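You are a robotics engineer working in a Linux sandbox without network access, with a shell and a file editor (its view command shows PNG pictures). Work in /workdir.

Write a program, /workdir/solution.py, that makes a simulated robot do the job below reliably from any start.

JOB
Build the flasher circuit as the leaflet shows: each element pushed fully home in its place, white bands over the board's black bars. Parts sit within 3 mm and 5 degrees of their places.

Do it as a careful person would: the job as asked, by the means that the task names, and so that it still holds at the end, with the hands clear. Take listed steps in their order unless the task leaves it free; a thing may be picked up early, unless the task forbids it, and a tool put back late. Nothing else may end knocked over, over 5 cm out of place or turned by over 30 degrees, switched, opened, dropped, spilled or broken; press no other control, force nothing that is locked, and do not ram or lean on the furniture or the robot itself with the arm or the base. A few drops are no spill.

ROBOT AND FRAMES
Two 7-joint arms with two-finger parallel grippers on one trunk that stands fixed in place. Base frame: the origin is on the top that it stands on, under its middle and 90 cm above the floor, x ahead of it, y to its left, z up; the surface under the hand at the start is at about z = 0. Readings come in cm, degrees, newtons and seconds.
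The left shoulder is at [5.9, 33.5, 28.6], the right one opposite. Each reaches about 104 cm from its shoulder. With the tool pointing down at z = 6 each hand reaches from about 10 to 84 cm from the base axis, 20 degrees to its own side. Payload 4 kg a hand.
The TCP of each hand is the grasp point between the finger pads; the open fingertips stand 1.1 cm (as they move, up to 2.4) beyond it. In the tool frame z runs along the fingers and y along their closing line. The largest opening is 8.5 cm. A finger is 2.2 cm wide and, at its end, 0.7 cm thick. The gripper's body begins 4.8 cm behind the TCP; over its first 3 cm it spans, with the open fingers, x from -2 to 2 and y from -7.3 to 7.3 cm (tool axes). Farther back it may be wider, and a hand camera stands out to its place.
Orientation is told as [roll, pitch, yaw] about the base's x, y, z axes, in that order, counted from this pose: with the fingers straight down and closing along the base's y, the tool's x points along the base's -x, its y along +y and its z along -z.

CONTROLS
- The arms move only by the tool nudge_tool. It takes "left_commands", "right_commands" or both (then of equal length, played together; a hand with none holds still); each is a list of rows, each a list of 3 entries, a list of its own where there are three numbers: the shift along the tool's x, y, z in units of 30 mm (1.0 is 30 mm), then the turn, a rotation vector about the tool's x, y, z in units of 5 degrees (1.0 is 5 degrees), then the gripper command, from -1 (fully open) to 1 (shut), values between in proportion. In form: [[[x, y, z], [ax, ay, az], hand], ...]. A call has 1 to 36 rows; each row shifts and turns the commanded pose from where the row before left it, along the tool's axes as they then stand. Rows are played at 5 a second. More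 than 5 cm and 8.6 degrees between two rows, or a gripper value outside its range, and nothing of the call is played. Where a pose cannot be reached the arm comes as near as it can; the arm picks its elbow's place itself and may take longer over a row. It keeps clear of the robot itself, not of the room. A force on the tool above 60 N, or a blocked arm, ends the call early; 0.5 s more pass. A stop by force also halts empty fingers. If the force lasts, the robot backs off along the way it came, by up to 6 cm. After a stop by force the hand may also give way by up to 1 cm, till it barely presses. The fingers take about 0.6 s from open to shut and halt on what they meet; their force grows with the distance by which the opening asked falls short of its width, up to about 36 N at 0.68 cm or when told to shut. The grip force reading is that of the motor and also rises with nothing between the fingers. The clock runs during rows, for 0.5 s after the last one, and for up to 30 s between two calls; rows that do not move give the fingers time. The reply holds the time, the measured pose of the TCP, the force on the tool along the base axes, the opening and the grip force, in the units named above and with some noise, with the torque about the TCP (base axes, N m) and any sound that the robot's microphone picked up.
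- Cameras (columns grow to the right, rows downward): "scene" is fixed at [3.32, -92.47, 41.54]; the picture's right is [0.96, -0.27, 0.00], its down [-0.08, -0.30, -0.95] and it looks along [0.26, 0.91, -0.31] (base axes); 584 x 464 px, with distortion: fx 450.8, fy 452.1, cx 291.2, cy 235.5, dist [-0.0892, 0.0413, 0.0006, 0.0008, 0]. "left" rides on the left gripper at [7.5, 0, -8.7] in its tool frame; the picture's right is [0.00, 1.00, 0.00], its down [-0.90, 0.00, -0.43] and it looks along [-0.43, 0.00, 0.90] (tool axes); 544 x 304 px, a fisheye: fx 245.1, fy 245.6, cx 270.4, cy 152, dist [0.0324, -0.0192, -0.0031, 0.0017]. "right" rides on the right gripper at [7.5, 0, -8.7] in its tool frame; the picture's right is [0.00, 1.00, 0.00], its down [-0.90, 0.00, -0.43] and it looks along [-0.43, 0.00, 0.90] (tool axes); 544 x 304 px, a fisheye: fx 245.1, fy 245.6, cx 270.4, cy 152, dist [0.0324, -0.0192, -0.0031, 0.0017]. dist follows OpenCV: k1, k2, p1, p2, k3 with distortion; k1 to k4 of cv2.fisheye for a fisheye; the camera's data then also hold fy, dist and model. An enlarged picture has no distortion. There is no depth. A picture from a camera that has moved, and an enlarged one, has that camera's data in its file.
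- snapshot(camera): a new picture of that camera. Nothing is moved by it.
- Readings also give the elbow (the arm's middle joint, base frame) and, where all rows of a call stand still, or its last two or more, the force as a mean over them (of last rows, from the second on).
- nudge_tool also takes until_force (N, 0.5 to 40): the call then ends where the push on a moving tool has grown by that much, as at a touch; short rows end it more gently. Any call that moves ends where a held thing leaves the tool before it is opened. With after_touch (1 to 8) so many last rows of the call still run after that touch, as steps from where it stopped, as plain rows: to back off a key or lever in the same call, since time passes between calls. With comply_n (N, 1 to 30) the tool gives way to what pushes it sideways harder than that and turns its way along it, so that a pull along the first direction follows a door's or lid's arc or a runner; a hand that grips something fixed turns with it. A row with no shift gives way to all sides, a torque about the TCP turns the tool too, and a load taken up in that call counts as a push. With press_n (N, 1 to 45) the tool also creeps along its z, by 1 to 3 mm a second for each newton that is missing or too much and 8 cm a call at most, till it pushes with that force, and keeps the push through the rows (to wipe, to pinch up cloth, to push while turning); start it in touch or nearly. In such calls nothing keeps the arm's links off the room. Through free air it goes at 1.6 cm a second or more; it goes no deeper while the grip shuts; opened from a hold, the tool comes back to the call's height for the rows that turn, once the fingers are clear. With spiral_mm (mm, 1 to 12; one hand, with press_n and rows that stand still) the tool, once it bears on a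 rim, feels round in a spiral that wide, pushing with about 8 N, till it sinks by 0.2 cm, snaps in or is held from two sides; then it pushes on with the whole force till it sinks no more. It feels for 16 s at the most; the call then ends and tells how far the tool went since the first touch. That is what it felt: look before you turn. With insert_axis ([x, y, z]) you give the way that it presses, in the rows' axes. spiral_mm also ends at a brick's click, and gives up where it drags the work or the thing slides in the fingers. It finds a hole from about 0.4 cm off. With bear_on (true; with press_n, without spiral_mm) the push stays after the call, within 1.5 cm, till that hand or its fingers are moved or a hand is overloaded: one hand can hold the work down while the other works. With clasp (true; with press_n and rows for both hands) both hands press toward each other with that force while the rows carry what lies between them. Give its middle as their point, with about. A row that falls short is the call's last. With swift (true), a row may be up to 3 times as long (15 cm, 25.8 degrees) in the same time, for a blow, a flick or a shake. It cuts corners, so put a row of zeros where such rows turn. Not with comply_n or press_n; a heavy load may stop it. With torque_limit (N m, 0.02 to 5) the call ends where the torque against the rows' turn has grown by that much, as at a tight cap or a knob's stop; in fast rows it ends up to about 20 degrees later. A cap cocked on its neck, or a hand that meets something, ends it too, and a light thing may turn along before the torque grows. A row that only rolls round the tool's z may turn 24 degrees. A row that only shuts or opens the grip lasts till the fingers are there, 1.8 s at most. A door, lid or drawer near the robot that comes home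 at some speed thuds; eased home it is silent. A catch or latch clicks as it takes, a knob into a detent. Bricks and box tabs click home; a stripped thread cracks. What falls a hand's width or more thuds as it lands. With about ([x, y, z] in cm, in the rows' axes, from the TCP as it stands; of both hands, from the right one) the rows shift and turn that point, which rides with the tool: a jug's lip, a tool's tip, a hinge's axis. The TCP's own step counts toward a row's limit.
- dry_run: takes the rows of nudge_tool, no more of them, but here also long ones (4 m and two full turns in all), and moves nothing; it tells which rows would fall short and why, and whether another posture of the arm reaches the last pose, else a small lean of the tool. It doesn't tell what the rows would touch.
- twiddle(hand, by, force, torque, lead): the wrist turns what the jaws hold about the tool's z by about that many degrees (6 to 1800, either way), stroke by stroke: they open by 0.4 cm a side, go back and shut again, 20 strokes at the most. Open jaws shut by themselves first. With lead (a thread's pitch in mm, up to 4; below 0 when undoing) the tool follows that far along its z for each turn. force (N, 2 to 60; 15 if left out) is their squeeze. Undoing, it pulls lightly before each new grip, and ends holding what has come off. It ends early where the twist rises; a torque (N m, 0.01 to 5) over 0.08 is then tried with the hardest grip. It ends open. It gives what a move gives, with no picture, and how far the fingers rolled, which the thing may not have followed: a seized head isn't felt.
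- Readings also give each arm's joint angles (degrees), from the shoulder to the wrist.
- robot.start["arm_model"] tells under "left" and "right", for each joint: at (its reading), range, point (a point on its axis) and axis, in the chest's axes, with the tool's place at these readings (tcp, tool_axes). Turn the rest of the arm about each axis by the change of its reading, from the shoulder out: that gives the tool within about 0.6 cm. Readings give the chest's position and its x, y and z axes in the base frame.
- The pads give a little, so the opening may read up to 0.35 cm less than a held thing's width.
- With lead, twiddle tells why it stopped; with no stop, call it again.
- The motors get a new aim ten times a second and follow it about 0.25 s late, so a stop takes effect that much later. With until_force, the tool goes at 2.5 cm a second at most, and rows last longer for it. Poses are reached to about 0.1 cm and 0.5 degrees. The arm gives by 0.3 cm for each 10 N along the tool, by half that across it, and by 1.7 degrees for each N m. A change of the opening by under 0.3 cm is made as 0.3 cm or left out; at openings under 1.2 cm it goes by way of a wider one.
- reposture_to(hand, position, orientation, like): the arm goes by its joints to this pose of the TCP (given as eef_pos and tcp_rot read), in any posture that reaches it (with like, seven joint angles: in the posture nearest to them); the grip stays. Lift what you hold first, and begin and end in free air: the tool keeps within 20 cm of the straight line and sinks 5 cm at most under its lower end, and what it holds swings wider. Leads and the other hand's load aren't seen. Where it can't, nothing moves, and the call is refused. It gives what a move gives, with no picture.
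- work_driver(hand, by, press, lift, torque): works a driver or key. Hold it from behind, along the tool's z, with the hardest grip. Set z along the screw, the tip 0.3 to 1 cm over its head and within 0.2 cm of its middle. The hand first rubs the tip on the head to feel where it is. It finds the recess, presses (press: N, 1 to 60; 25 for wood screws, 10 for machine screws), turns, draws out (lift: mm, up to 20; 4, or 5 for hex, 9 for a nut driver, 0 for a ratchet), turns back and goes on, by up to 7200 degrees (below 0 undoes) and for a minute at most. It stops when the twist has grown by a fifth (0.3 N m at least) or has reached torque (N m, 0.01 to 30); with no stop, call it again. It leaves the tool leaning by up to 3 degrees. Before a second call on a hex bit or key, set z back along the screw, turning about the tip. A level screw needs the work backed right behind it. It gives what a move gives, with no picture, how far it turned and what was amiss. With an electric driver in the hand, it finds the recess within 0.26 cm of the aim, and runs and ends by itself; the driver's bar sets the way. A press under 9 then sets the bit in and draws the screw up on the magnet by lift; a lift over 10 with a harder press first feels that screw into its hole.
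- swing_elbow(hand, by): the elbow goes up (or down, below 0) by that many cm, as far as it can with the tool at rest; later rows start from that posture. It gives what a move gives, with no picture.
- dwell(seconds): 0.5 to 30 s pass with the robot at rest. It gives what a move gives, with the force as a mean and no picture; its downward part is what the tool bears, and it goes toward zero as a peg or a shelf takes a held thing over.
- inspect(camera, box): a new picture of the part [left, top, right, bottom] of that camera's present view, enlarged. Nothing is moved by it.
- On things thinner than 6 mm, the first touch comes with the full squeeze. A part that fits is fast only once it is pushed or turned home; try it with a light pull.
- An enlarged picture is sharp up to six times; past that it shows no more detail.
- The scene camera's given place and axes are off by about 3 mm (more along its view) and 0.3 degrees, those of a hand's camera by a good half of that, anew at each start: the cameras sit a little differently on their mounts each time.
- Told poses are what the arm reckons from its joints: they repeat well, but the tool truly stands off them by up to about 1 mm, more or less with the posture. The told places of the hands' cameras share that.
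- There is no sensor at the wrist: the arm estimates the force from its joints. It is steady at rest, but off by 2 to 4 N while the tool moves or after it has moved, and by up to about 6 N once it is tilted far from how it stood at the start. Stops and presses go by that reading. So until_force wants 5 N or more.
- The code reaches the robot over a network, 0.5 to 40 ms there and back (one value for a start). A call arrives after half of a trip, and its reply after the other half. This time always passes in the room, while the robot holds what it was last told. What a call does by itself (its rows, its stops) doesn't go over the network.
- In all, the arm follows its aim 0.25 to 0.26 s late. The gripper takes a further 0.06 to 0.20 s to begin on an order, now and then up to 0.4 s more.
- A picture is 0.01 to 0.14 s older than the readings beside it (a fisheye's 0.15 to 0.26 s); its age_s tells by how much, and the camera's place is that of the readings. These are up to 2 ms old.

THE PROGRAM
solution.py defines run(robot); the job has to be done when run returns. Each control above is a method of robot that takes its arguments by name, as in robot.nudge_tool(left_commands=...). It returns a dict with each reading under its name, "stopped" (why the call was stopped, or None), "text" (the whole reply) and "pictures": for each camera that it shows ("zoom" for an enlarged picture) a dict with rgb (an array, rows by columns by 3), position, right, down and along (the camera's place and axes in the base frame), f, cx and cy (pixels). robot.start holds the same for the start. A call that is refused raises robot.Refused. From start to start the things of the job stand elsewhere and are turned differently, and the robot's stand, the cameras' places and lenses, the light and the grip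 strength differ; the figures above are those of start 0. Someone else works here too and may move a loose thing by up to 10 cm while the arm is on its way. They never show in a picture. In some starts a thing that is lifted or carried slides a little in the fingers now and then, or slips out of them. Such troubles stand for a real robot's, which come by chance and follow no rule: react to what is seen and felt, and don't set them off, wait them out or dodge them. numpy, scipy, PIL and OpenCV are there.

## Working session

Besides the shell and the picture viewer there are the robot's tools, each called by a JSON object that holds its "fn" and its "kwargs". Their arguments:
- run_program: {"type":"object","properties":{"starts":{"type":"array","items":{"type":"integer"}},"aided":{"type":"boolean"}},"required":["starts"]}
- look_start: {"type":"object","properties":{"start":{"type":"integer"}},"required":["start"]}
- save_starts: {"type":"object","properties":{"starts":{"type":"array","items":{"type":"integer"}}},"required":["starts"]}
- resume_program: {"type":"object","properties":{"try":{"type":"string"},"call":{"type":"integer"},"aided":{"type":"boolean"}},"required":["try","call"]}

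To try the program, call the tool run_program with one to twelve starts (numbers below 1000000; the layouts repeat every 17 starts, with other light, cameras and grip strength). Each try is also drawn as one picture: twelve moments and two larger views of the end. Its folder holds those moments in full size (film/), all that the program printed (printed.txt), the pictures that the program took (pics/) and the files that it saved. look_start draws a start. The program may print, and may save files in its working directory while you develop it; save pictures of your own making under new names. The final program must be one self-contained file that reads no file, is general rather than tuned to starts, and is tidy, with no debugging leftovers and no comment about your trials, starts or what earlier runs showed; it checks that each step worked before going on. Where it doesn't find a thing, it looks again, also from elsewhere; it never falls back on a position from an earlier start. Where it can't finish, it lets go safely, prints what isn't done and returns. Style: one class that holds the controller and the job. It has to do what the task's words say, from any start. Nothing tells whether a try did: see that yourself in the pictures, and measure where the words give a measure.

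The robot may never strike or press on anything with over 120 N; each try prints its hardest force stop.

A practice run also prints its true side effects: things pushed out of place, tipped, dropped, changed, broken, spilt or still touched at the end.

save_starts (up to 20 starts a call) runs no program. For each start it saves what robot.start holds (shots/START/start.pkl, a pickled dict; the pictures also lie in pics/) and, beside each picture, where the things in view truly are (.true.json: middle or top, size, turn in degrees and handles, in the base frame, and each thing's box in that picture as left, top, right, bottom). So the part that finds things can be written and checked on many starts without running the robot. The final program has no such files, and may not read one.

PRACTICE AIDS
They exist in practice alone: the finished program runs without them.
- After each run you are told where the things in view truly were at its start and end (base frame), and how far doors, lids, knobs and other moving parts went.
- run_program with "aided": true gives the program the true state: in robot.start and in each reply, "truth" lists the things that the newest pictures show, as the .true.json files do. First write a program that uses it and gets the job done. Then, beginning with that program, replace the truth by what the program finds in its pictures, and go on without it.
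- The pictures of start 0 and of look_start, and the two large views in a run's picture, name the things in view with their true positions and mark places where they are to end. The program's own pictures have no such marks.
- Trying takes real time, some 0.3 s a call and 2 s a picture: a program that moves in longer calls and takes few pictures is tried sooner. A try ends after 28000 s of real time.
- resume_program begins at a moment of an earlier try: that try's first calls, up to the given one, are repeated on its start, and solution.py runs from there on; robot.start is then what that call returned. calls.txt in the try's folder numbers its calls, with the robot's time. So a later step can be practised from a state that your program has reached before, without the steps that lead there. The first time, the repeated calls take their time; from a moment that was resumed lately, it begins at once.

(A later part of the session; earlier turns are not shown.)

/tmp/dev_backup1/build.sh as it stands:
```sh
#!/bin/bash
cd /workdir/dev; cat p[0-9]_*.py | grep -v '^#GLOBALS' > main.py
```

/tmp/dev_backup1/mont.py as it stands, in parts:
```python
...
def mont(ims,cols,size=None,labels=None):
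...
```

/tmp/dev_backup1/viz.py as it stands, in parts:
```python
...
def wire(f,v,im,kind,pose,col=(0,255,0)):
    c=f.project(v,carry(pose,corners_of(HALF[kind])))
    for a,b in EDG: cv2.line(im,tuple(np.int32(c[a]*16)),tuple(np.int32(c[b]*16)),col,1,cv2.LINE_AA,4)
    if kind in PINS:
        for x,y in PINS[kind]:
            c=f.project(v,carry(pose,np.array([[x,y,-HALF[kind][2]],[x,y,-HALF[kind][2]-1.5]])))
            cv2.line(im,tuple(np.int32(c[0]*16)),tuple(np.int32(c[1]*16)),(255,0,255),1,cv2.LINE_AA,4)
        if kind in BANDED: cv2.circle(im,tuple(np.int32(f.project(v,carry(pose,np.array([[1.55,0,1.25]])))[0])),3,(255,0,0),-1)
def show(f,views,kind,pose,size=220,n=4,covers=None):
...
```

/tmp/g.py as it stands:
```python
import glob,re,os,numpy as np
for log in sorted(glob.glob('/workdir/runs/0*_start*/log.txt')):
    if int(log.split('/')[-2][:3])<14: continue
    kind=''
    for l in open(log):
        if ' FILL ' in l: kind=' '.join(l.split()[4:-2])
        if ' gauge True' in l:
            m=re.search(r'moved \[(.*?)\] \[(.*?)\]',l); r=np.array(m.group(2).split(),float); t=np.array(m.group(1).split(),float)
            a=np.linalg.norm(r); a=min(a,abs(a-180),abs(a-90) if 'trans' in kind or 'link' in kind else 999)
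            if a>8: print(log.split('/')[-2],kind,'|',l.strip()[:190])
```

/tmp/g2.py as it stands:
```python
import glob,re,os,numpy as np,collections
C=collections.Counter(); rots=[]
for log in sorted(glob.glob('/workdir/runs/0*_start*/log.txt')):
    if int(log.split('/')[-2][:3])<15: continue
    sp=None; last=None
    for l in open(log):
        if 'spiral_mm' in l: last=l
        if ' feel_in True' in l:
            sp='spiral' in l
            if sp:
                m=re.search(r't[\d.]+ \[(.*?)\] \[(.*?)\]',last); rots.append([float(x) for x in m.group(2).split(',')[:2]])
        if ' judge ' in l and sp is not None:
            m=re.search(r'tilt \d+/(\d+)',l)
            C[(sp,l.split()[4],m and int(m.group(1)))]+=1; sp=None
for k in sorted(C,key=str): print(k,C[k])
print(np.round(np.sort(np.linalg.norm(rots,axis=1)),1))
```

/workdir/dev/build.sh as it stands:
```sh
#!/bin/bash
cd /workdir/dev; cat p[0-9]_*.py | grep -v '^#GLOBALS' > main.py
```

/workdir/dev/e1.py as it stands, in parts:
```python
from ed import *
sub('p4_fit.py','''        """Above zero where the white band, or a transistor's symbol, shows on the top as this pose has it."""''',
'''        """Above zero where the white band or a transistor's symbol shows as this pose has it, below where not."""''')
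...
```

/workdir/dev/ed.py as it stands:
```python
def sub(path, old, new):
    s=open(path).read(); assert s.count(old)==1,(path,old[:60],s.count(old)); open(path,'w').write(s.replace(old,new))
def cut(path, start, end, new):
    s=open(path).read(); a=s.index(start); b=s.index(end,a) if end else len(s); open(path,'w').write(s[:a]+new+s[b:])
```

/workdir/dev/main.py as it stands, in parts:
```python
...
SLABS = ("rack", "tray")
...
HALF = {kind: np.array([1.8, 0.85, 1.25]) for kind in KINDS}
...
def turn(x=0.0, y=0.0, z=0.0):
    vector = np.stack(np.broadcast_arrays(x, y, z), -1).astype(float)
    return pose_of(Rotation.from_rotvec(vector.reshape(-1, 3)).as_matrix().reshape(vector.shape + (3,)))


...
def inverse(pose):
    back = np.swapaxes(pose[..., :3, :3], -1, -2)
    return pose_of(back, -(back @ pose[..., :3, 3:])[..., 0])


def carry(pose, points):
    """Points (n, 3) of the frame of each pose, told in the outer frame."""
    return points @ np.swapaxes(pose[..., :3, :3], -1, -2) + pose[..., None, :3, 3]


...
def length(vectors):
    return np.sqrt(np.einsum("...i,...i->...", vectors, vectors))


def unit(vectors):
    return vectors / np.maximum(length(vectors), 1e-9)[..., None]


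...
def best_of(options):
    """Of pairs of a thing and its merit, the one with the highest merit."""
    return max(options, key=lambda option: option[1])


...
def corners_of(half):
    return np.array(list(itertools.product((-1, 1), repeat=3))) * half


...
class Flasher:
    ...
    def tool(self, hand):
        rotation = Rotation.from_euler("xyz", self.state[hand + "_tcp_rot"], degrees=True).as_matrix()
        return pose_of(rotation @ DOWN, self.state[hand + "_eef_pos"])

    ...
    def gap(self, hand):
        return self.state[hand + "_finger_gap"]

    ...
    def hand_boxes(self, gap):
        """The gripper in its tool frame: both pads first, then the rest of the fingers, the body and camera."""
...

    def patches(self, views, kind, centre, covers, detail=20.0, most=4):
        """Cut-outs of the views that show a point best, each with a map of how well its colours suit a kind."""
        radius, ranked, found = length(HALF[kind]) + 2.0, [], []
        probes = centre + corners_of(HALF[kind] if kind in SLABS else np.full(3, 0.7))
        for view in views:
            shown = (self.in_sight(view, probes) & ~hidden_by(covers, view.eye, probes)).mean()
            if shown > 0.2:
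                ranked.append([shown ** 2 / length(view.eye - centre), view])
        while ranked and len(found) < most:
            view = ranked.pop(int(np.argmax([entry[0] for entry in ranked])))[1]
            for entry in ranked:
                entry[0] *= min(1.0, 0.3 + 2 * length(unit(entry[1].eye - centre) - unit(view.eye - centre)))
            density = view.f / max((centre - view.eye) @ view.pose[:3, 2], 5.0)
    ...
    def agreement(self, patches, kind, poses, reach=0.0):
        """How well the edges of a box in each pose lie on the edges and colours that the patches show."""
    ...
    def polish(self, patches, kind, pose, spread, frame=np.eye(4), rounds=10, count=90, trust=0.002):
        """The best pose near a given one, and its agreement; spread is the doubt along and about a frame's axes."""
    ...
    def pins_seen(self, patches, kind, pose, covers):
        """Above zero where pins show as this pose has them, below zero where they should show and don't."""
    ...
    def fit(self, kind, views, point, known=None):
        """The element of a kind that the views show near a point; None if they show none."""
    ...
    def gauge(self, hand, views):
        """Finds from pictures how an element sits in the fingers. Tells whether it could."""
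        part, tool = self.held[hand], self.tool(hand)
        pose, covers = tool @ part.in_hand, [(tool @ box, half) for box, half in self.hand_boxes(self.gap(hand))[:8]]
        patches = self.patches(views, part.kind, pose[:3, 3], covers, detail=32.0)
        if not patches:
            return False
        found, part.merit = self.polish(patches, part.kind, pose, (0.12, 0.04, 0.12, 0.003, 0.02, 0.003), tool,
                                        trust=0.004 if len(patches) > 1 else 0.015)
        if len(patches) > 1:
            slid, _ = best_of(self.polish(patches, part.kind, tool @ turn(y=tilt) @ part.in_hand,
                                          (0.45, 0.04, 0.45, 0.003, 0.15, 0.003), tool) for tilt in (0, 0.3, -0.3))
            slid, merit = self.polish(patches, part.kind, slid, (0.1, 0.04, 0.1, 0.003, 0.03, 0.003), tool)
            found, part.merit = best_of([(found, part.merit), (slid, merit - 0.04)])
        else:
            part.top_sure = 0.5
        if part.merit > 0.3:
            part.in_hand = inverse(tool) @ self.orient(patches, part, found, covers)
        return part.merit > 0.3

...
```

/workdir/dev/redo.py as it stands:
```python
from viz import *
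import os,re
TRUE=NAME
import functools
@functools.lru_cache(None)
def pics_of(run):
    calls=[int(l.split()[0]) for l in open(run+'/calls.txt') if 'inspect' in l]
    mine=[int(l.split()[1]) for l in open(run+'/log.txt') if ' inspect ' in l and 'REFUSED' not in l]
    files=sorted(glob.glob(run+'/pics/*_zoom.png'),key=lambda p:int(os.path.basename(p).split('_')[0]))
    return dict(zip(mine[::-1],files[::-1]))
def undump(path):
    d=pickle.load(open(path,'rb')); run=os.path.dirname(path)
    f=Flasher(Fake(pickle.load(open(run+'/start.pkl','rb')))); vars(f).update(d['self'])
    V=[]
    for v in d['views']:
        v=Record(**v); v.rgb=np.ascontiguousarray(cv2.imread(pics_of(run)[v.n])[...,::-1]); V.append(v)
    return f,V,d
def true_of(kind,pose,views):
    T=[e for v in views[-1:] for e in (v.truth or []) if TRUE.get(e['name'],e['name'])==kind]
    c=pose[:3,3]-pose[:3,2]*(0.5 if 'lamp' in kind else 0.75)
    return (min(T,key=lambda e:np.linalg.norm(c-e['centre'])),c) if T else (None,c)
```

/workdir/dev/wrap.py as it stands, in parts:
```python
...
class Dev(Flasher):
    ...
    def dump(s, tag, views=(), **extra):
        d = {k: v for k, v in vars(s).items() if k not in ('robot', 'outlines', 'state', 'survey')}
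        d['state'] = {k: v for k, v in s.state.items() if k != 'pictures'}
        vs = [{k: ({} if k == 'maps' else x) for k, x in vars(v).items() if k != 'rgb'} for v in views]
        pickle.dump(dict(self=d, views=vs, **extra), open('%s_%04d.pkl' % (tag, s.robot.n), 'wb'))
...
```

```bash
cd /workdir/runs; sed -i 's/<15: continue/<32: continue/' /tmp/g2.py; python3 /tmp/g2.py; sed -i 's/<14: continue/<32: continue/' /tmp/g.py; python3 /tmp/g.py; grep -h "straighten 1" 032*/log.txt; echo; grep -h -A7 "FILL [23] cap" 032*/log.txt >/dev/null; for s in 51000 620002 57 9; do awk '/ FILL /{k=$5" "$6} / gauge /{ if (k ~ /^(2|3|12) /) print k, $0}' 032_start$s/log.txt | cut -c1-170; done; echo; awk '/ FILL 14/{p=1} p && /^@/' 032_start620002/log.txt | cut -c1-170 | head -90
```

```text
(False, 'gone', 0) 3
(False, 'high', 0) 1
(False, 'home', 0) 48
(False, 'home', 1) 1
(True, 'home', 0) 10
(True, 'home', 1) 1
[ 0.8  1.7  1.8  2.7  2.9  3.2  3.6  3.9  4.2  4.7 12.1]
032_start620002 11 link | @ 595 t1016 gauge True 2 m 0.51 top 0.34 turn 1.00 moved [ 0.19  0.02 -0.58] [ -0.1 -10.3   0.1] err [-0.33 -0.01  0.52] tilt 11/1
032_start620002 15 fuse | @ 887 t1560 gauge True 2 m 0.75 top 0.29 turn 1.00 moved [ 0.28 -0.   -0.53] [  0.1 -12.1  -0.3] err [ 0.01 -0.03  0.39] tilt 12/1
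@ 354 t603 straighten 1 lean 3.9 [-0.2 -1.4  0.2]
@ 551 t940 straighten 1 lean 2.7 [-1.9 -0.3  1.9]
@ 767 t1322 straighten 1 lean 3.1 [-0.4  1.2  0.2]
@ 309 t516 straighten 1 lean 2.9 [ 1.   1.9 -0.3]
@ 632 t1103 straighten 1 lean 2.3 [-1.   1.5  2. ]
@ 272 t481 straighten 1 lean 3.6 [0.4 0.7 2.8]
@ 362 t628 straighten 1 lean 1.7 [-0.4  1.3  1.2]
@ 406 t701 straighten 1 lean 2.6 [1.3 1.9 1. ]
@ 775 t1344 straighten 1 lean 3.8 [-0.5  2.3  1.3]

2 capacitor @ 152 t258 gauge True 2 m 0.89 top 1.21 turn 1.69 moved [ 0.05 -0.04 -0.1 ] [   0.1    3.  -179.9] err [ 0.02 -0.12  0.01] tilt 51/53
2 capacitor @ 164 t280 gauge True 2 m 0.82 top 0.97 turn 2.29 moved [-0.05 -0.05  0.06] [0.1 1.2 0. ] err [-0.09  0.05 -0.12] tilt 1/1
3 capacitor @ 227 t391 gauge True 2 m 0.83 top 0.87 turn 0.90 moved [-0.06 -0.04 -0.1 ] [ -0.1  -3.7 179.9] err [ 0.12 -0.05  0.03] tilt 42/45
3 capacitor @ 238 t410 gauge True 2 m 0.85 top 0.96 turn 2.30 moved [-0.25  0.19  0.29] [-0.   0.1 -0.1] err [-0.26  0.07 -0.36] tilt 0/1
12 link @ 639 t1104 gauge True 2 m 0.53 top 0.58 turn 1.00 moved [ 0.15  0.06 -0.07] [-0.3 -0.   0.1] err [-0.05 -0.15 -0.04] tilt 44/45
12 link @ 651 t1126 gauge True 2 m 0.62 top 0.48 turn 1.00 moved [-0.12  0.2   0.13] [-0.2 -0.8 -0. ] err [-0.21  0.14 -0.17] tilt 1/0
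2 capacitor @ 168 t281 gauge True 2 m 0.81 top 1.16 turn 1.74 moved [ 0.08  0.09 -0.05] [-2.6 -0.  -0.1] err [-0.05 -0.06 -0.04] tilt 43/45
2 capacitor @ 182 t313 gauge True 2 m 0.82 top 0.89 turn 2.30 moved [ 0.14 -0.06 -0.14] [ 0.1 -0.4  0.1] err [-0.09  0.02  0.07] tilt 1/1
3 capacitor @ 221 t370 gauge True 2 m 0.81 top 0.57 turn 1.08 moved [0.3  0.16 0.02] [-3.   0.1  0.2] err [-0.12 -0.12  0.02] tilt 42/45
3 capacitor @ 233 t392 gauge True 2 m 0.92 top 0.91 turn 2.26 moved [ 0.25  0.08 -0.  ] [ 0.1 -1.  -0. ] err [0.19 0.02 0.09] tilt 1/1
12 link @ 659 t1150 gauge True 2 m 0.62 top 0.55 turn 1.00 moved [-0.17  0.02  0.  ] [ 0.8 -0.  -0. ] err [0.01 0.07 0.  ] tilt 46/45
12 link @ 671 t1172 gauge True 2 m 0.61 top 0.48 turn 1.00 moved [ 0.01  0.05 -0.08] [-0.1  0.4 -0. ] err [ 0.05 -0.02  0.09] tilt 0/0
2 capacitor @ 144 t229 gauge True 2 m 0.89 top 0.92 turn 1.53 moved [ 0.19 -0.02  0.05] [-2.9  0.3 -0.1] err [-0.04 -0.   -0.11] tilt 42/45
2 capacitor @ 156 t251 gauge True 2 m 0.88 top 0.92 turn 2.18 moved [-0.02 -0.01 -0.02] [-0.  -0.3  0.1] err [-0.02 -0.01 -0.02] tilt 0/1
3 capacitor @ 239 t385 gauge True 2 m 0.82 top 1.19 turn 1.74 moved [ 0.01 -0.04 -0.  ] [-3.1 -0.   0.1] err [ 0.02 -0.   -0.  ] tilt 42/45
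3 capacitor @ 250 t405 gauge True 2 m 0.83 top 0.97 turn 2.29 moved [-0.05  0.17  0.24] [-0.1  0.9 -0. ] err [-0.12  0.05 -0.21] tilt 1/1
12 link @ 705 t1206 gauge True 2 m 0.63 top 0.50 turn 1.00 moved [0.11 0.04 0.01] [-0.2 -0.  -0. ] err [ 0.04  0.02 -0.1 ] tilt 45/45
12 link @ 716 t1227 gauge True 2 m 0.62 top 0.44 turn 1.00 moved [-0.    0.03 -0.19] [ 0.1  0.  -0.2] err [-0.01  0.1   0.1 ] tilt 0/0
2 capacitor @ 166 t296 gauge True 2 m 0.85 top 1.39 turn 1.74 moved [0.04 0.04 0.01] [2.7 0.1 0.1] err [-0.1  -0.07  0.01] tilt 48/45
2 capacitor @ 177 t318 gauge True 2 m 0.78 top 0.83 turn 2.30 moved [-0.04  0.1  -0.13] [-0. -2.  0.] err [ 0.22 -0.21  0.08] tilt 2/2
3 capacitor @ 210 t375 gauge True 2 m 0.83 top 0.55 turn 1.17 moved [-0.08 -0.06 -0.04] [ 1.2 -0.  -0.1] err [ 0.16  0.11 -0.08] tilt 46/45
3 capacitor @ 223 t400 gauge True 2 m 0.91 top 0.95 turn 2.22 moved [-0.2  -0.04 -0.04] [-0.1 -1.4 -0. ] err [-0.03 -0.01 -0.07] tilt 2/1
12 link @ 632 t1091 gauge True 2 m 0.54 top 0.56 turn 1.00 moved [ 0.11 -0.1   0.25] [-2.   0.1  0. ] err [ 0.08 -0.02 -0.04] tilt 55/53
12 link @ 644 t1113 gauge True 2 m 0.67 top 0.56 turn 1.00 moved [-0.    0.03 -0.11] [0.1 0.8 0. ] err [ 0.05 -0.08  0.04] tilt 1/1

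@ 757 t1321 FILL 14 diode cpu 45
@ 757 t1321 plan [49.61 -0.8   0.85] right pass cost 1.3 open 5.0 lean 0
@ 762 t1329 refresh True 762 diode m 0.99 top 0.87 turn 0.00 level 1 err [ 0.12  0.05 -0.05] tilt 90/90
@ 762 t1329 plan [49.68 -0.81  0.85] right pass cost 1.0 open 5.0 lean 0
@ 769 t1338 grab True 3.59
@ 774 t1350 gauge True 2 m 0.81 top 1.12 turn 1.74 moved [ 0.11 -0.   -0.07] [-2.6  0.2 -0.1] err [ 0.07 -0.06 -0.03] tilt 42/45
@ 781 t1362 hand_over True
@ 788 t1381 gauge True 2 m 0.77 top 0.82 turn 2.29 moved [ 0.15 -0.07  0.03] [0. 0. 0.] err [-0.14 -0.08 -0.03] tilt 0/1
@ 788 t1381 socket [-0.12 -0.12 -0.  ]
@ 794 t1390 feel_in True  h 0.43
@ 794 t1390 straighten 0 lean 0.3 [-3.7  2.6 17.7]
@ 799 t1397 plug_in True True
@ 800 t1397 socket [-0.11 -0.12 -0.  ]
@ 800 t1397 judge home m 0.87 h 0.17 turn 2.34 err [-0.05 -0.03  0.  ] tilt 0/0
@ 801 t1403 FILL 15 fuse cpu 46
@ 801 t1403 plan [14.54 41.74  0.85] left pass cost 2.9 open 5.0 lean 30
@ 806 t1409 refresh True 806 fuse m 0.95 top 0.30 turn 1.00 level 1 err [-0.01 -0.01 -0.05] tilt 90/90
@ 806 t1409 plan [14.54 41.74  0.85] left pass cost 2.8 open 5.0 lean 30
@ 812 t1417 grab False 5.0
@ 813 t1420 FILL 15 fuse cpu 46
@ 813 t1420 plan [14.54 41.74  0.85] left pass cost 4.9 open 5.0 lean 30
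@ 820 t1431 travel failed left [17.49 42.6  23.86] None
@ 822 t1433 travel failed left [17.51 34.69 22.76] None
@ 831 t1455 recognise [14.54 41.74  1.  ] 16 fuse [ 8.  42.   0.8] m0.81 err [-0.11 -0.18 -0.05] tilt 90/90
@ 831 t1455 refresh False 818 fuse m 0.95 top 0.30 turn 1.00 level 1 err [ 6.39 -0.41 -0.05] tilt 90/90
@ 834 t1464 FILL 15 fuse cpu 47
@ 834 t1464 plan [ 8.05 41.98  0.85] None
@ 840 t1472 refresh True 840 fuse m 1.03 top 0.82 turn 1.00 level 1 err [-0.1  -0.17 -0.05] tilt 90/90
@ 841 t1475 plan [ 8.05 41.99  0.85] None
@ 841 t1475 drag [ 8.05 41.99  0.85]
@ 841 t1475 dragplan left [9.53 5.5  0.  ] [-0.62 -0.36 -0.7 ] [ 0.5  -0.87  0.  ]
@ 857 t1506 recognise [12.82 44.74  1.  ] 16 fuse [17.3 47.3  0.8] m0.92 err [-0.05 -0.07 -0.05] tilt 90/90
@ 857 t1506 dragged True
@ 858 t1509 FILL 15 fuse cpu 51
@ 858 t1509 plan [17.3  47.29  0.85] left pass cost 2.9 open 5.0 lean 30
@ 863 t1515 refresh True 863 fuse m 1.00 top 0.30 turn 1.00 level 1 err [-0.09 -0.05 -0.05] tilt 90/90
@ 863 t1515 plan [17.26 47.31  0.85] left pass cost 2.8 open 5.0 lean 30
@ 870 t1524 grab True 3.59
@ 875 t1532 gauge True 2 m 0.94 top 0.30 turn 1.00 moved [ 0.18 -0.   -0.16] [-1.6 -0.   0. ] err [ 0.01  0.16 -0.03] tilt 62/60
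@ 882 t1544 hand_over True
@ 887 t1560 gauge True 2 m 0.75 top 0.29 turn 1.00 moved [ 0.28 -0.   -0.53] [  0.1 -12.1  -0.3] err [ 0.01 -0.03  0.39] tilt 12/1
@ 887 t1560 socket [ 0.2   0.04 -0.  ]
@ 892 t1568 gauge True 2 m 0.83 top 0.38 turn 1.00 moved [-0.04 -0.01  0.07] [ 0.  0. -0.] err [0.08 0.05 0.31] tilt 0/12
@ 892 t1568 socket [ 0.17  0.02 -0.  ]
@ 899 t1589 feel_in False spiral h 1.34
@ 905 t1598 gauge True 2 m 0.85 top 0.38 turn 1.00 moved [-0.01 -0.    0.01] [-0.   0.2 -0. ] err [ 0.08 -0.02  0.25] tilt 0/12
@ 905 t1598 socket [-0.05 -0.08 -0.  ]
@ 912 t1620 feel_in False spiral h 1.30
@ 920 t1634 gauge True 2 m 0.75 top 0.32 turn 1.00 moved [0.04 0.02 0.01] [-0.1  0.1 -0. ] err [0.05 0.06 0.26] tilt 0/12
@ 920 t1634 socket [-0.35 -0.16 -0.  ]
@ 927 t1650 feel_in False spiral h 1.31
@ 928 t1651 plug_in False False
@ 933 t1663 follow_board [34.69 13.47]
@ 937 t1672 put_down [18.77 -8.57  3.49]
@ 937 t1672 let_go 1.66 [18.77 -8.57  3.49]
@ 946 t1684 recognise [19.   -9.57  1.  ] 16 fuse [18.7 -9.6  0.8] m0.89 err [ 0.04 -0.08 -0.05] tilt 90/90
@ 955 t1703 recognise [32.25 26.66  1.  ] 16 
@ 956 t1706 FILL 15 fuse cpu 54
@ 956 t1706 plan [18.72 -9.63  0.85] right pass cost 1.2 open 5.0 lean 0
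@ 961 t1713 refresh True 961 fuse m 0.92 top 0.65 turn 1.00 level 1 err [ 0.16 -0.04 -0.05] tilt 90/90
@ 961 t1713 plan [18.83 -9.59  0.85] right pass cost 1.1 open 5.0 lean 0
@ 968 t1722 grab True 3.59
@ 975 t1736 gauge True 2 m 0.90 top 0.58 turn 1.00 moved [ 0.24  0.07 -0.15] [-2.1  0.1  0.1] err [ 0.13 -0.11  0.23] tilt 47/45
@ 981 t1748 hand_over True
@ 986 t1759 gauge True 2 m 0.82 top 0.41 turn 1.00 moved [-0.18  0.1   0.03] [ 0.1 -0.8 -0. ] err [ 0.01 -0.08  0.08] tilt 1/1
@ 986 t1759 socket [-0.6  -0.32 -0.  ]
@ 990 t1766 feel_in True  h 0.68
@ 990 t1766 straighten 0 lean 0.4 [ 0.1  3.1 16.9]
@ 995 t1773 plug_in True True
@ 996 t1773 socket None
@ 996 t1773 judge high m 0.78 h 0.91 turn 1.00 err [0.55 0.26 0.  ] tilt 0/0
@ 1002 t1786 socket None
@ 1002 t1786 socket [-0.52 -0.24 -0.  ]
@ 1002 t1786 socket None
@ 1002 t1786 judge home m 1.02 h -0.11 turn 1.00 err [0.55 0.26 0.  ] tilt 0/0
@ 1003 t1792 CHECK
@ 1009 t1802 socket [-0.19 -0.36 -0.  ]
@ 1009 t1802 socket [-0.18 -0.31 -0.  ]
@ 1009 t1802 socket [-0.11 -0.32 -0.  ]
@ 1009 t1802 judge home m 1.04 h -0.02 turn 1.29 err [0.03 0.25 0.  ] tilt 0/0
@ 1009 t1802 socket [-0.34 -0.38 -0.  ]
@ 1009 t1802 socket [-0.32 -0.35 -0.  ]
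@ 1009 t1802 socket [-0.25 -0.34 -0.  ]
@ 1009 t1802 judge home m 0.95 h 0.00 turn 2.49 err [0.12 0.16 0.  ] tilt 0/0
@ 1009 t1802 socket [-0.19 -0.36 -0.  ]
@ 1009 t1802 socket [-0.18 -0.31 -0.  ]
@ 1009 t1802 socket [-0.11 -0.32 -0.  ]
@ 1009 t1802 judge home m 0.98 h 0.11 turn 1.00 err [0.04 0.12 0.  ] tilt 0/0
@ 1009 t1802 socket None
@ 1009 t1802 socket [-0.46 -0.16 -0.  ]
```

```bash
cd /workdir/dev; cat > t32.py <<'E'
from redo import *
import sys
ims=[]
for path in sys.argv[1:]:
    f,V,d=undump('/workdir/runs/'+path); hand=d['hand']; p=f.held[hand]; b=p.in_hand.copy()
    cov=[(f.tool(hand) @ box, half) for box, half in f.hand_boxes(f.gap(hand))[:8]]
    a=show(f,V,p.kind,f.tool(hand)@b,size=260,covers=cov)
    print([ (v.hand,unit(v.eye-(f.tool(hand)@b)[:3,3]).round(2)) for v in V], f.tool(hand)[:3,1].round(2))
    f.gauge(hand,V); m=inverse(b)@p.in_hand; print(p.merit,m[:3,3].round(2),Rotation.from_matrix(m[:3,:3]).as_rotvec(degrees=True).round(1))
    c=show(f,V,p.kind,f.tool(hand)@p.in_hand,size=260,covers=cov)
    ims+=[a[0],c[0],c[1],a[2],c[2],c[3]]
cv2.imwrite('/tmp/o.png',mont(ims,6)[...,::-1])
E
python3 t32.py 032_start620002/gauge_0887.pkl 032_start620002/gauge_0892.pkl 032_start620002/gauge_0595.pkl 032_start51000/gauge_0238.pkl
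```

```text
[('left', array([-0.51,  0.74,  0.44])), ('right', array([-0.55, -0.01,  0.83]))] [-0.  1.  0.]
0.7523965278056073 [-0.28 -0.    0.53] [  0.1 -12.1  -0.3]
[('left', array([-0.  ,  0.73,  0.69])), ('right', array([-0.38, -0.01,  0.93]))] [-0.  1. -0.]
0.8342202845313934 [ 0.02 -0.01 -0.07] [ 0.  0. -0.]Traceback (most recent call last):
  File "/workdir/dev/t32.py", line 11, in <module>
    ims+=[a[0],c[0],c[1],a[2],c[2],c[3]]
                         ~^^^
IndexError: list index out of range
```

View /tmp/o.png

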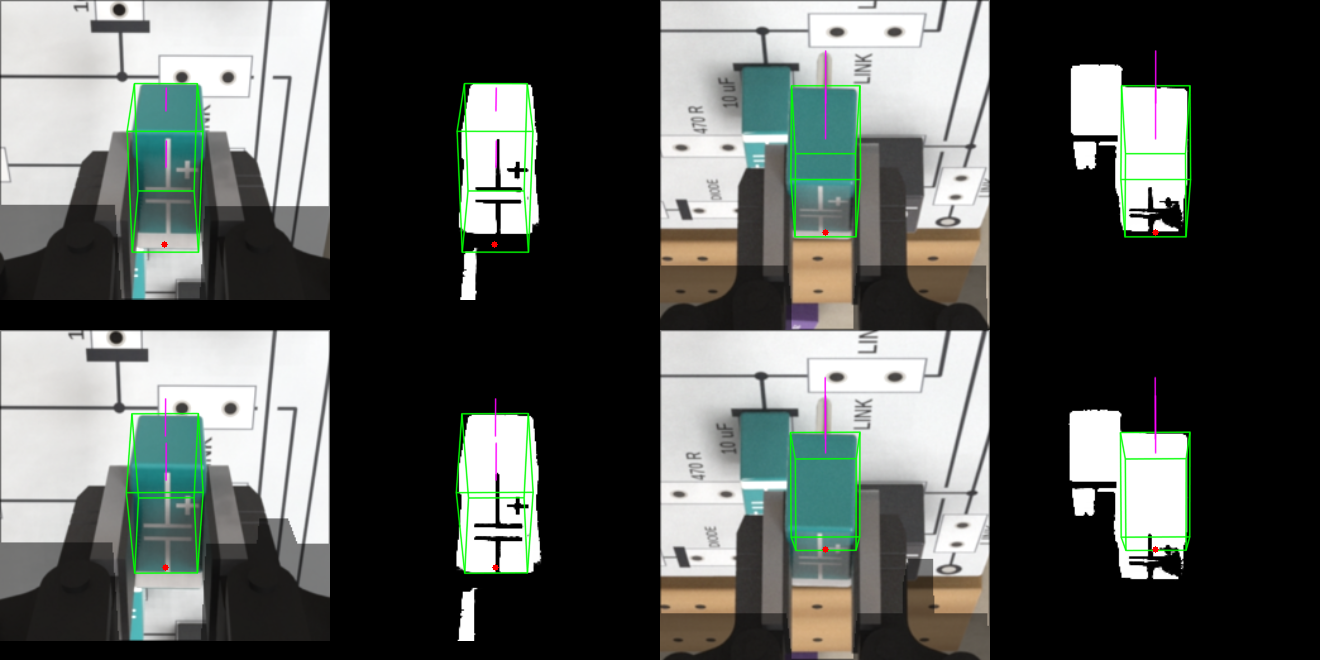

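```bash
cd /workdir/dev; sed -i 's|    ims+=\[a\[0\]|    a+=[a[0]*0]*4; c+=[a[0]*0]*4\n    ims+=[a[0]|' t32.py; python3 t32.py 032_start620002/gauge_0887.pkl 032_start620002/gauge_0892.pkl 032_start620002/gauge_0595.pkl 032_start51000/gauge_0238.pkl
```

```text
[('left', array([-0.51,  0.74,  0.44])), ('right', array([-0.55, -0.01,  0.83]))] [-0.  1.  0.]
0.7523965278056073 [-0.28 -0.    0.53] [  0.1 -12.1  -0.3]
[('left', array([-0.  ,  0.73,  0.69])), ('right', array([-0.38, -0.01,  0.93]))] [-0.  1. -0.]
0.8342202845313934 [ 0.02 -0.01 -0.07] [ 0.  0. -0.]
[('left', array([-0.  ,  0.9 ,  0.43])), ('right', array([-0.54, -0.01,  0.84]))] [-0.  1. -0.]
0.5133282167910089 [ 0.19 -0.02  0.58] [ -0.1 -10.3   0.1]
[('right', array([ 0.64, -0.51,  0.57])), ('left', array([-0.01, -0.57,  0.82]))] [-1.   -0.01 -0.  ]
0.8536249110928887 [ 0.25  0.19 -0.29] [-0.   0.1 -0.1]
```

View /tmp/o.png

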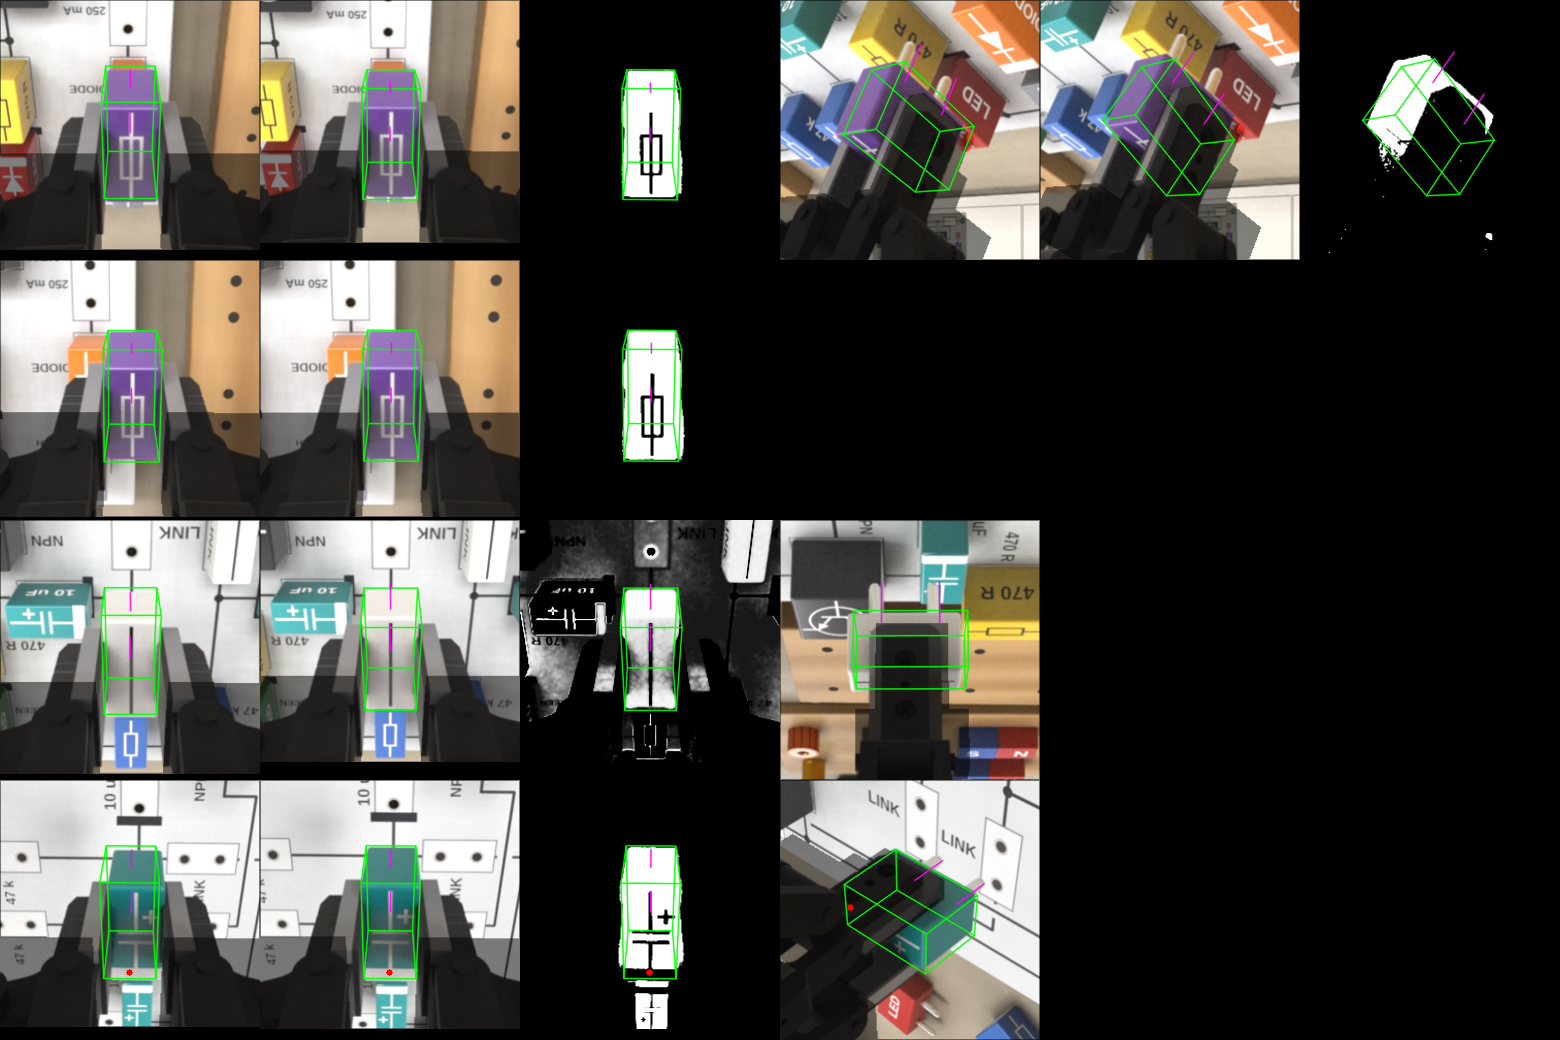

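```bash
cd /workdir/dev; cat load.py | head -30; cat > t33.py <<'E'
from redo import *
import sys, multiprocessing as mp
def one(path):
    try: f,V,d=undump(path)
    except Exception as e: return None
    if len(V)<2 or not V[-1].truth: return None
    hand=d['hand']; p=f.held[hand]; tool=f.tool(hand); b=p.in_hand.copy()
    f.gauge(hand,V)
    T=[e for v in V for e in (v.truth or []) if TRUE.get(e['name'],e['name'])==p.kind]
    if not T: return None
    pose=tool@p.in_hand; c=pose[:3,3]-pose[:3,2]*(0.5 if 'lamp' in p.kind else 0.75)
    e=min(T[::-1],key=lambda e:round(float(np.linalg.norm(c-e['centre'])),0))
    tilt=np.degrees(np.arccos(np.clip(pose[2,2],-1,1)))
    return dict(path=path,kind=p.kind,err=c-e['centre'],dt=tilt-e['tilt'],m=p.merit,up=bool(abs(tool[2,2])>0.9 and tool[2,3]<16 and e['tilt']<25),top=p.top_sure)
if __name__=='__main__':
    paths=[p for p in sorted(glob.glob('/workdir/runs/0*/gauge_*.pkl')) if int(p.split('/')[-2][:3])>=15 and os.path.exists(os.path.dirname(p)+'/start.pkl')]
    with mp.Pool(2) as pool: R=[r for r in pool.map(one,paths,chunksize=8) if r]
    pickle.dump(R,open('/tmp/gauge_%s.pkl'%sys.argv[1],'wb'))
    for up in (True,False):
        S=[r for r in R if r['up']==up]; e=np.array([length(r['err']) for r in S]); t=np.abs([r['dt'] for r in S])
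        print('over board' if up else 'hand-over',len(S),'pos 50/90/99',np.quantile(e,[.5,.9,.99]).round(2),'tilt',np.quantile(t,[.5,.9,.99]).round(1),'bad',((e>0.45)|(t>7)).sum())
    for r in R:
        if length(r['err'])>0.45 or abs(r['dt'])>7: print(r['path'][14:],r['kind'],r['up'],r['err'].round(2),'dt %.0f m %.2f top %.2f'%(r['dt'],r['m'],r['top']))
E
./build.sh; export OMP_NUM_THREADS=1 OPENBLAS_NUM_THREADS=1; time python3 t33.py old
```

```text
import sys; sys.path.insert(0,'/workdir/dev')
import pickle,numpy as np,cv2,time
from main import *
np.set_printoptions(precision=2,suppress=True,linewidth=200)
class Fake:
    class Refused(Exception): pass
    def __init__(s,start): s.start=start
def load(path):
    d=pickle.load(open(path,'rb'))
    f=Flasher(Fake(d['start'])); f.board=d['board']; f.mount=d['mount']
    V=[Record(**v) for v in d['views']]
    for v in V:
        f.rectify(v)
        if not hasattr(v,'holding'): v.holding=False; v.others=(v.others[0][0],v.others[1])
    return f,V,d
def save(name,rgb): cv2.imwrite('/workdir/pics/'+name+'.png',np.ascontiguousarray(rgb[...,::-1]))
import glob
SETS=sorted(glob.glob('/workdir/runs/01[12]_start*/views.pkl'),key=lambda p:int(p.split('start')[1].split('/')[0]))
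NAME={'plug-in transistor':'transistor','plug-in capacitor':'capacitor','red lamp module':'red lamp','green lamp module':'green lamp','bridging plug':'link','plug-in fuse':'fuse','plug-in diode':'diode','plug-in switch':'switch','yellow resistor':'yellow resistor','blue resistor':'blue resistor'}
def num(p): return int(p.split('start')[1].split('/')[0])
over board 81 pos 50/90/99 [0.18 0.32 0.51] tilt [ 0.7  9.6 18. ] bad 11
hand-over 485 pos 50/90/99 [0.13 0.24 0.33] tilt [2.4 3.3 5.1] bad 2
015_start57/gauge_0219.pkl capacitor True [-0.04 -0.08 -0.47] dt 17 m 0.69 top 0.69
015_start57/gauge_0231.pkl capacitor True [ 0.12  0.08 -0.4 ] dt -18 m 0.64 top 0.44
015_start57/gauge_0243.pkl capacitor True [ 0.09  0.02 -0.44] dt -18 m 0.62 top 0.35
015_start65/gauge_0622.pkl link False [-0.06 -1.4  -0.15] dt -13 m 0.58 top 0.00
023_start888009/gauge_0554.pkl link False [ 0.06 -0.84 -0.15] dt 17 m 0.46 top 0.04
032_start51000/gauge_0238.pkl capacitor True [-0.26  0.07 -0.36] dt -1 m 0.85 top 0.96
032_start620002/gauge_0595.pkl link True [-0.33 -0.01  0.52] dt 10 m 0.51 top 0.34
032_start620002/gauge_0600.pkl link True [-0.28  0.03  0.39] dt -10 m 0.53 top 0.39
032_start620002/gauge_0613.pkl link True [-0.22  0.02  0.3 ] dt -8 m 0.54 top 0.39
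032_start620002/gauge_0887.pkl fuse True [ 0.01 -0.03  0.39] dt 11 m 0.75 top 0.29
032_start620002/gauge_0892.pkl fuse True [0.08 0.05 0.31] dt -12 m 0.83 top 0.38
032_start620002/gauge_0905.pkl fuse True [ 0.08 -0.02  0.25] dt -12 m 0.85 top 0.38
032_start620002/gauge_0920.pkl fuse True [0.05 0.06 0.26] dt -12 m 0.75 top 0.32
real	0m58.478s
user	1m48.995s
sys	0m2.584s
```

```bash
cd /workdir/dev; python3 - <<'E'
from ed import *
sub('p4_fit.py', """    def patches(self, views, kind, centre, covers, detail=20.0, most=4):
""", """    def patches(self, views, kind, centre, covers, detail=20.0, most=4, probes=None):
""")
sub('p4_fit.py', """        probes = centre + corners_of(HALF[kind] if kind in SLABS else np.full(3, 0.7))
""", """        if probes is None:
            probes = centre + corners_of(HALF[kind] if kind in SLABS else np.full(3, 0.7))
""")
sub('p6_grasp.py', """        patches = self.patches(views, part.kind, pose[:3, 3], covers, detail=32.0)
        if not patches:
            return False
        found, part.merit = self.polish(patches, part.kind, pose, (0.12, 0.04, 0.12, 0.003, 0.02, 0.003), tool,
                                        trust=0.004 if len(patches) > 1 else 0.015)
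        if len(patches) > 1:
            slid, _ = best_of(self.polish(patches, part.kind, tool @ turn(y=tilt) @ part.in_hand,
                                          (0.45, 0.04, 0.45, 0.003, 0.15, 0.003), tool) for tilt in (0, 0.3, -0.3))
            slid, merit = self.polish(patches, part.kind, slid, (0.1, 0.04, 0.1, 0.003, 0.03, 0.003), tool)
            found, part.merit = best_of([(found, part.merit), (slid, merit - 0.04)])
        else:
            part.top_sure = 0.5
""", """        kind, probes = part.kind, carry(pose, corners_of(HALF[part.kind] - 0.2))
        patches = self.patches(views, kind, pose[:3, 3], covers, detail=32.0, probes=probes)
        if not patches:
            return False
        fits = [self.polish(patches, kind, pose, (0.12, 0.04, 0.12, 0.003, 0.02, 0.003), tool,
                            trust=0.004 if len(patches) > 1 else 0.015)]
        if len(patches) > 1:
            for slid in tool @ turn(y=np.array([0, 0.3, -0.3])) @ part.in_hand:
                for spread in ((0.45, 0.04, 0.45, 0.003, 0.15, 0.003), (0.1, 0.04, 0.1, 0.003, 0.03, 0.003)):
                    slid, merit = self.polish(patches, kind, slid, spread, tool)
                fits.append((slid, merit - 0.04))
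        else:
            part.top_sure = 0.5
        found, part.merit = max(fits, key=lambda fit: fit[1] + PINW * self.pins_seen(patches, kind, fit[0], covers))
""")
E
export OMP_NUM_THREADS=1 OPENBLAS_NUM_THREADS=1
for w in 0.0 0.4 0.8; do ./build.sh; echo "PINW=$w" >> main.py; echo == $w; python3 t33.py w$w; done
```

```text
== 0.0
over board 81 pos 50/90/99 [0.17 0.37 0.7 ] tilt [ 0.7  3.8 48.4] bad 8
hand-over 485 pos 50/90/99 [0.14 0.25 0.34] tilt [2.4 3.2 5.2] bad 2
015_start57/gauge_0219.pkl capacitor True [-0.04 -0.08 -0.48] dt 17 m 0.69 top 0.66
015_start57/gauge_0231.pkl capacitor True [ 0.12  0.08 -0.4 ] dt -18 m 0.64 top 0.44
015_start57/gauge_0243.pkl capacitor True [ 0.09  0.02 -0.44] dt -18 m 0.62 top 0.35
019_start77/gauge_0529.pkl link False [-0.15 -0.76 -0.65] dt -7 m 0.54 top 0.28
023_start888009/gauge_0554.pkl link False [ 0.05 -0.82 -0.16] dt 16 m 0.46 top 0.05
032_start51000/gauge_0238.pkl capacitor True [-0.26  0.07 -0.36] dt -1 m 0.85 top 0.96
032_start51000/gauge_0558.pkl link True [ 0.14 -0.08  1.54] dt 169 m 0.63 top 0.00
032_start620002/gauge_0515.pkl red lamp True [-0.03  0.01  0.18] dt 7 m 0.75 top 0.66
032_start620002/gauge_0887.pkl fuse True [ 0.01 -0.03  0.39] dt 11 m 0.75 top 0.29
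032_start620002/gauge_0920.pkl fuse True [0.05 0.06 0.26] dt -12 m 0.75 top 0.32
== 0.4
over board 81 pos 50/90/99 [0.17 0.35 0.51] tilt [ 0.7  3.  18. ] bad 6
hand-over 485 pos 50/90/99 [0.14 0.25 0.34] tilt [2.4 3.2 5.1] bad 1
015_start57/gauge_0219.pkl capacitor True [-0.04 -0.08 -0.48] dt 17 m 0.69 top 0.66
015_start57/gauge_0231.pkl capacitor True [ 0.12  0.08 -0.4 ] dt -18 m 0.64 top 0.44
015_start57/gauge_0243.pkl capacitor True [ 0.09  0.02 -0.44] dt -18 m 0.62 top 0.35
023_start888009/gauge_0554.pkl link False [ 0.05 -0.82 -0.16] dt 16 m 0.46 top 0.05
032_start51000/gauge_0238.pkl capacitor True [-0.26  0.07 -0.36] dt -1 m 0.85 top 0.96
032_start620002/gauge_0595.pkl link True [-0.32 -0.02  0.52] dt 9 m 0.51 top 0.38
032_start620002/gauge_0920.pkl fuse True [0.05 0.06 0.26] dt -12 m 0.75 top 0.32
== 0.8
over board 81 pos 50/90/99 [0.17 0.35 0.51] tilt [ 0.7  3.3 18. ] bad 8
hand-over 485 pos 50/90/99 [0.14 0.25 0.34] tilt [2.4 3.2 5.1] bad 1
015_start57/gauge_0219.pkl capacitor True [-0.04 -0.08 -0.48] dt 17 m 0.69 top 0.66
015_start57/gauge_0231.pkl capacitor True [ 0.12  0.08 -0.4 ] dt -18 m 0.64 top 0.44
015_start57/gauge_0243.pkl capacitor True [ 0.09  0.02 -0.44] dt -18 m 0.62 top 0.35
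023_start888009/gauge_0554.pkl link False [ 0.05 -0.82 -0.16] dt 16 m 0.46 top 0.05
032_start51000/gauge_0238.pkl capacitor True [-0.26  0.07 -0.36] dt -1 m 0.85 top 0.96
032_start620002/gauge_0595.pkl link True [-0.32 -0.02  0.52] dt 9 m 0.51 top 0.38
032_start620002/gauge_0613.pkl link True [-0.2   0.03  0.25] dt -8 m 0.54 top 0.36
032_start620002/gauge_0905.pkl fuse True [ 0.14 -0.01  0.17] dt -11 m 0.80 top 0.33
032_start620002/gauge_0920.pkl fuse True [0.05 0.06 0.26] dt -12 m 0.75 top 0.32
```

```bash
cd /workdir/dev; ./build.sh; echo "PINW=0.4" >> main.py; cat > t34.py <<'E'
from redo import *
import sys
ims=[]
for path in sys.argv[1:]:
    f,V,d=undump('/workdir/runs/'+path); hand=d['hand']; p=f.held[hand]; b=p.in_hand.copy(); tool=f.tool(hand)
    cov=[(tool @ box, half) for box, half in f.hand_boxes(f.gap(hand))[:8]]
    ps=f.pins_seen; seen=[]
    def spy(patches,kind,pose,covers):
        r=ps(patches,kind,pose,covers); seen.append((patches,pose,r)); return r
    f.pins_seen=spy; f.gauge(hand,V); print(path)
    for patches,pose,r in seen[:4]:
        print('  tilt %.0f'%np.degrees(np.arccos(pose[2,2])),(pose-tool@b)[:3,3].round(2),'m %.2f'%f.agreement(patches,p.kind,pose[None],0.15)[0],[round(float(f.agreement([q],p.kind,pose[None],0.15)[0]),2) for q in patches],'pins %.2f'%r,[round(float(ps([q],p.kind,pose,cov)),2) for q in patches])
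    for q in seen[0][0]:
        a,bb,l=np.moveaxis(q.tones,-1,0); g=l-(a+bb)/3
        rgb=np.clip(230*np.exp(np.stack([g+a,g,g+bb],-1)*0.8),0,255); rgb[q.free==0,2]=160
        k=390/max(rgb.shape[:2]); r=Record(**vars(q)); r.f=q.f*k; r.middle=(q.middle+0.5)*k-0.5
        for pose in (seen[0][1],tool@p.in_hand):
            im=cv2.resize(np.uint8(rgb),None,fx=k,fy=k); wire(f,r,im,p.kind,pose); ims.append(im)
cv2.imwrite('/tmp/o.png',mont(ims,4)[...,::-1])
E
python3 t34.py 032_start620002/gauge_0595.pkl 032_start620002/gauge_0920.pkl 032_start620002/gauge_0905.pkl
```

```text
032_start620002/gauge_0595.pkl
  tilt 1 [0.05 0.03 0.07] m 0.51 [0.58, 0.38] pins -0.04 [0.0, -0.07]
  tilt 10 [-0.19  0.02  0.6 ] m 0.55 [0.55, 0.48] pins -0.00 [0.0, -0.01]
  tilt 10 [-0.19  0.02  0.59] m 0.55 [0.55, 0.47] pins 0.03 [0.0, 0.07]
  tilt 7 [-0.1   0.    0.32] m 0.56 [0.56, 0.5] pins -0.04 [0.0, -0.07]
032_start620002/gauge_0920.pkl
  tilt 0 [-0.04  0.02 -0.  ] m 0.75 [0.83, 0.53] pins -0.08 [0.0, -0.16]
  tilt 0 [-0.05  0.02  0.  ] m 0.75 [0.83, 0.53] pins -0.08 [0.0, -0.16]
  tilt 1 [-0.05  0.03  0.01] m 0.75 [0.83, 0.52] pins -0.08 [0.0, -0.16]
  tilt 1 [-0.04  0.02  0.01] m 0.74 [0.83, 0.52] pins -0.08 [0.0, -0.16]
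032_start620002/gauge_0905.pkl
  tilt 1 [ 0.07 -0.   -0.09] m 0.80 [0.82, 0.65] pins 0.01 [0.0, 0.03]
  tilt 14 [ 0.07 -0.02  0.03] m 0.85 [0.82, 0.76] pins -0.00 [0.0, -0.01]
  tilt 14 [ 0.08 -0.02  0.03] m 0.85 [0.83, 0.76] pins -0.00 [0.0, -0.0]
  tilt 14 [ 0.07 -0.01  0.04] m 0.85 [0.82, 0.76] pins -0.00 [0.0, -0.01]
```

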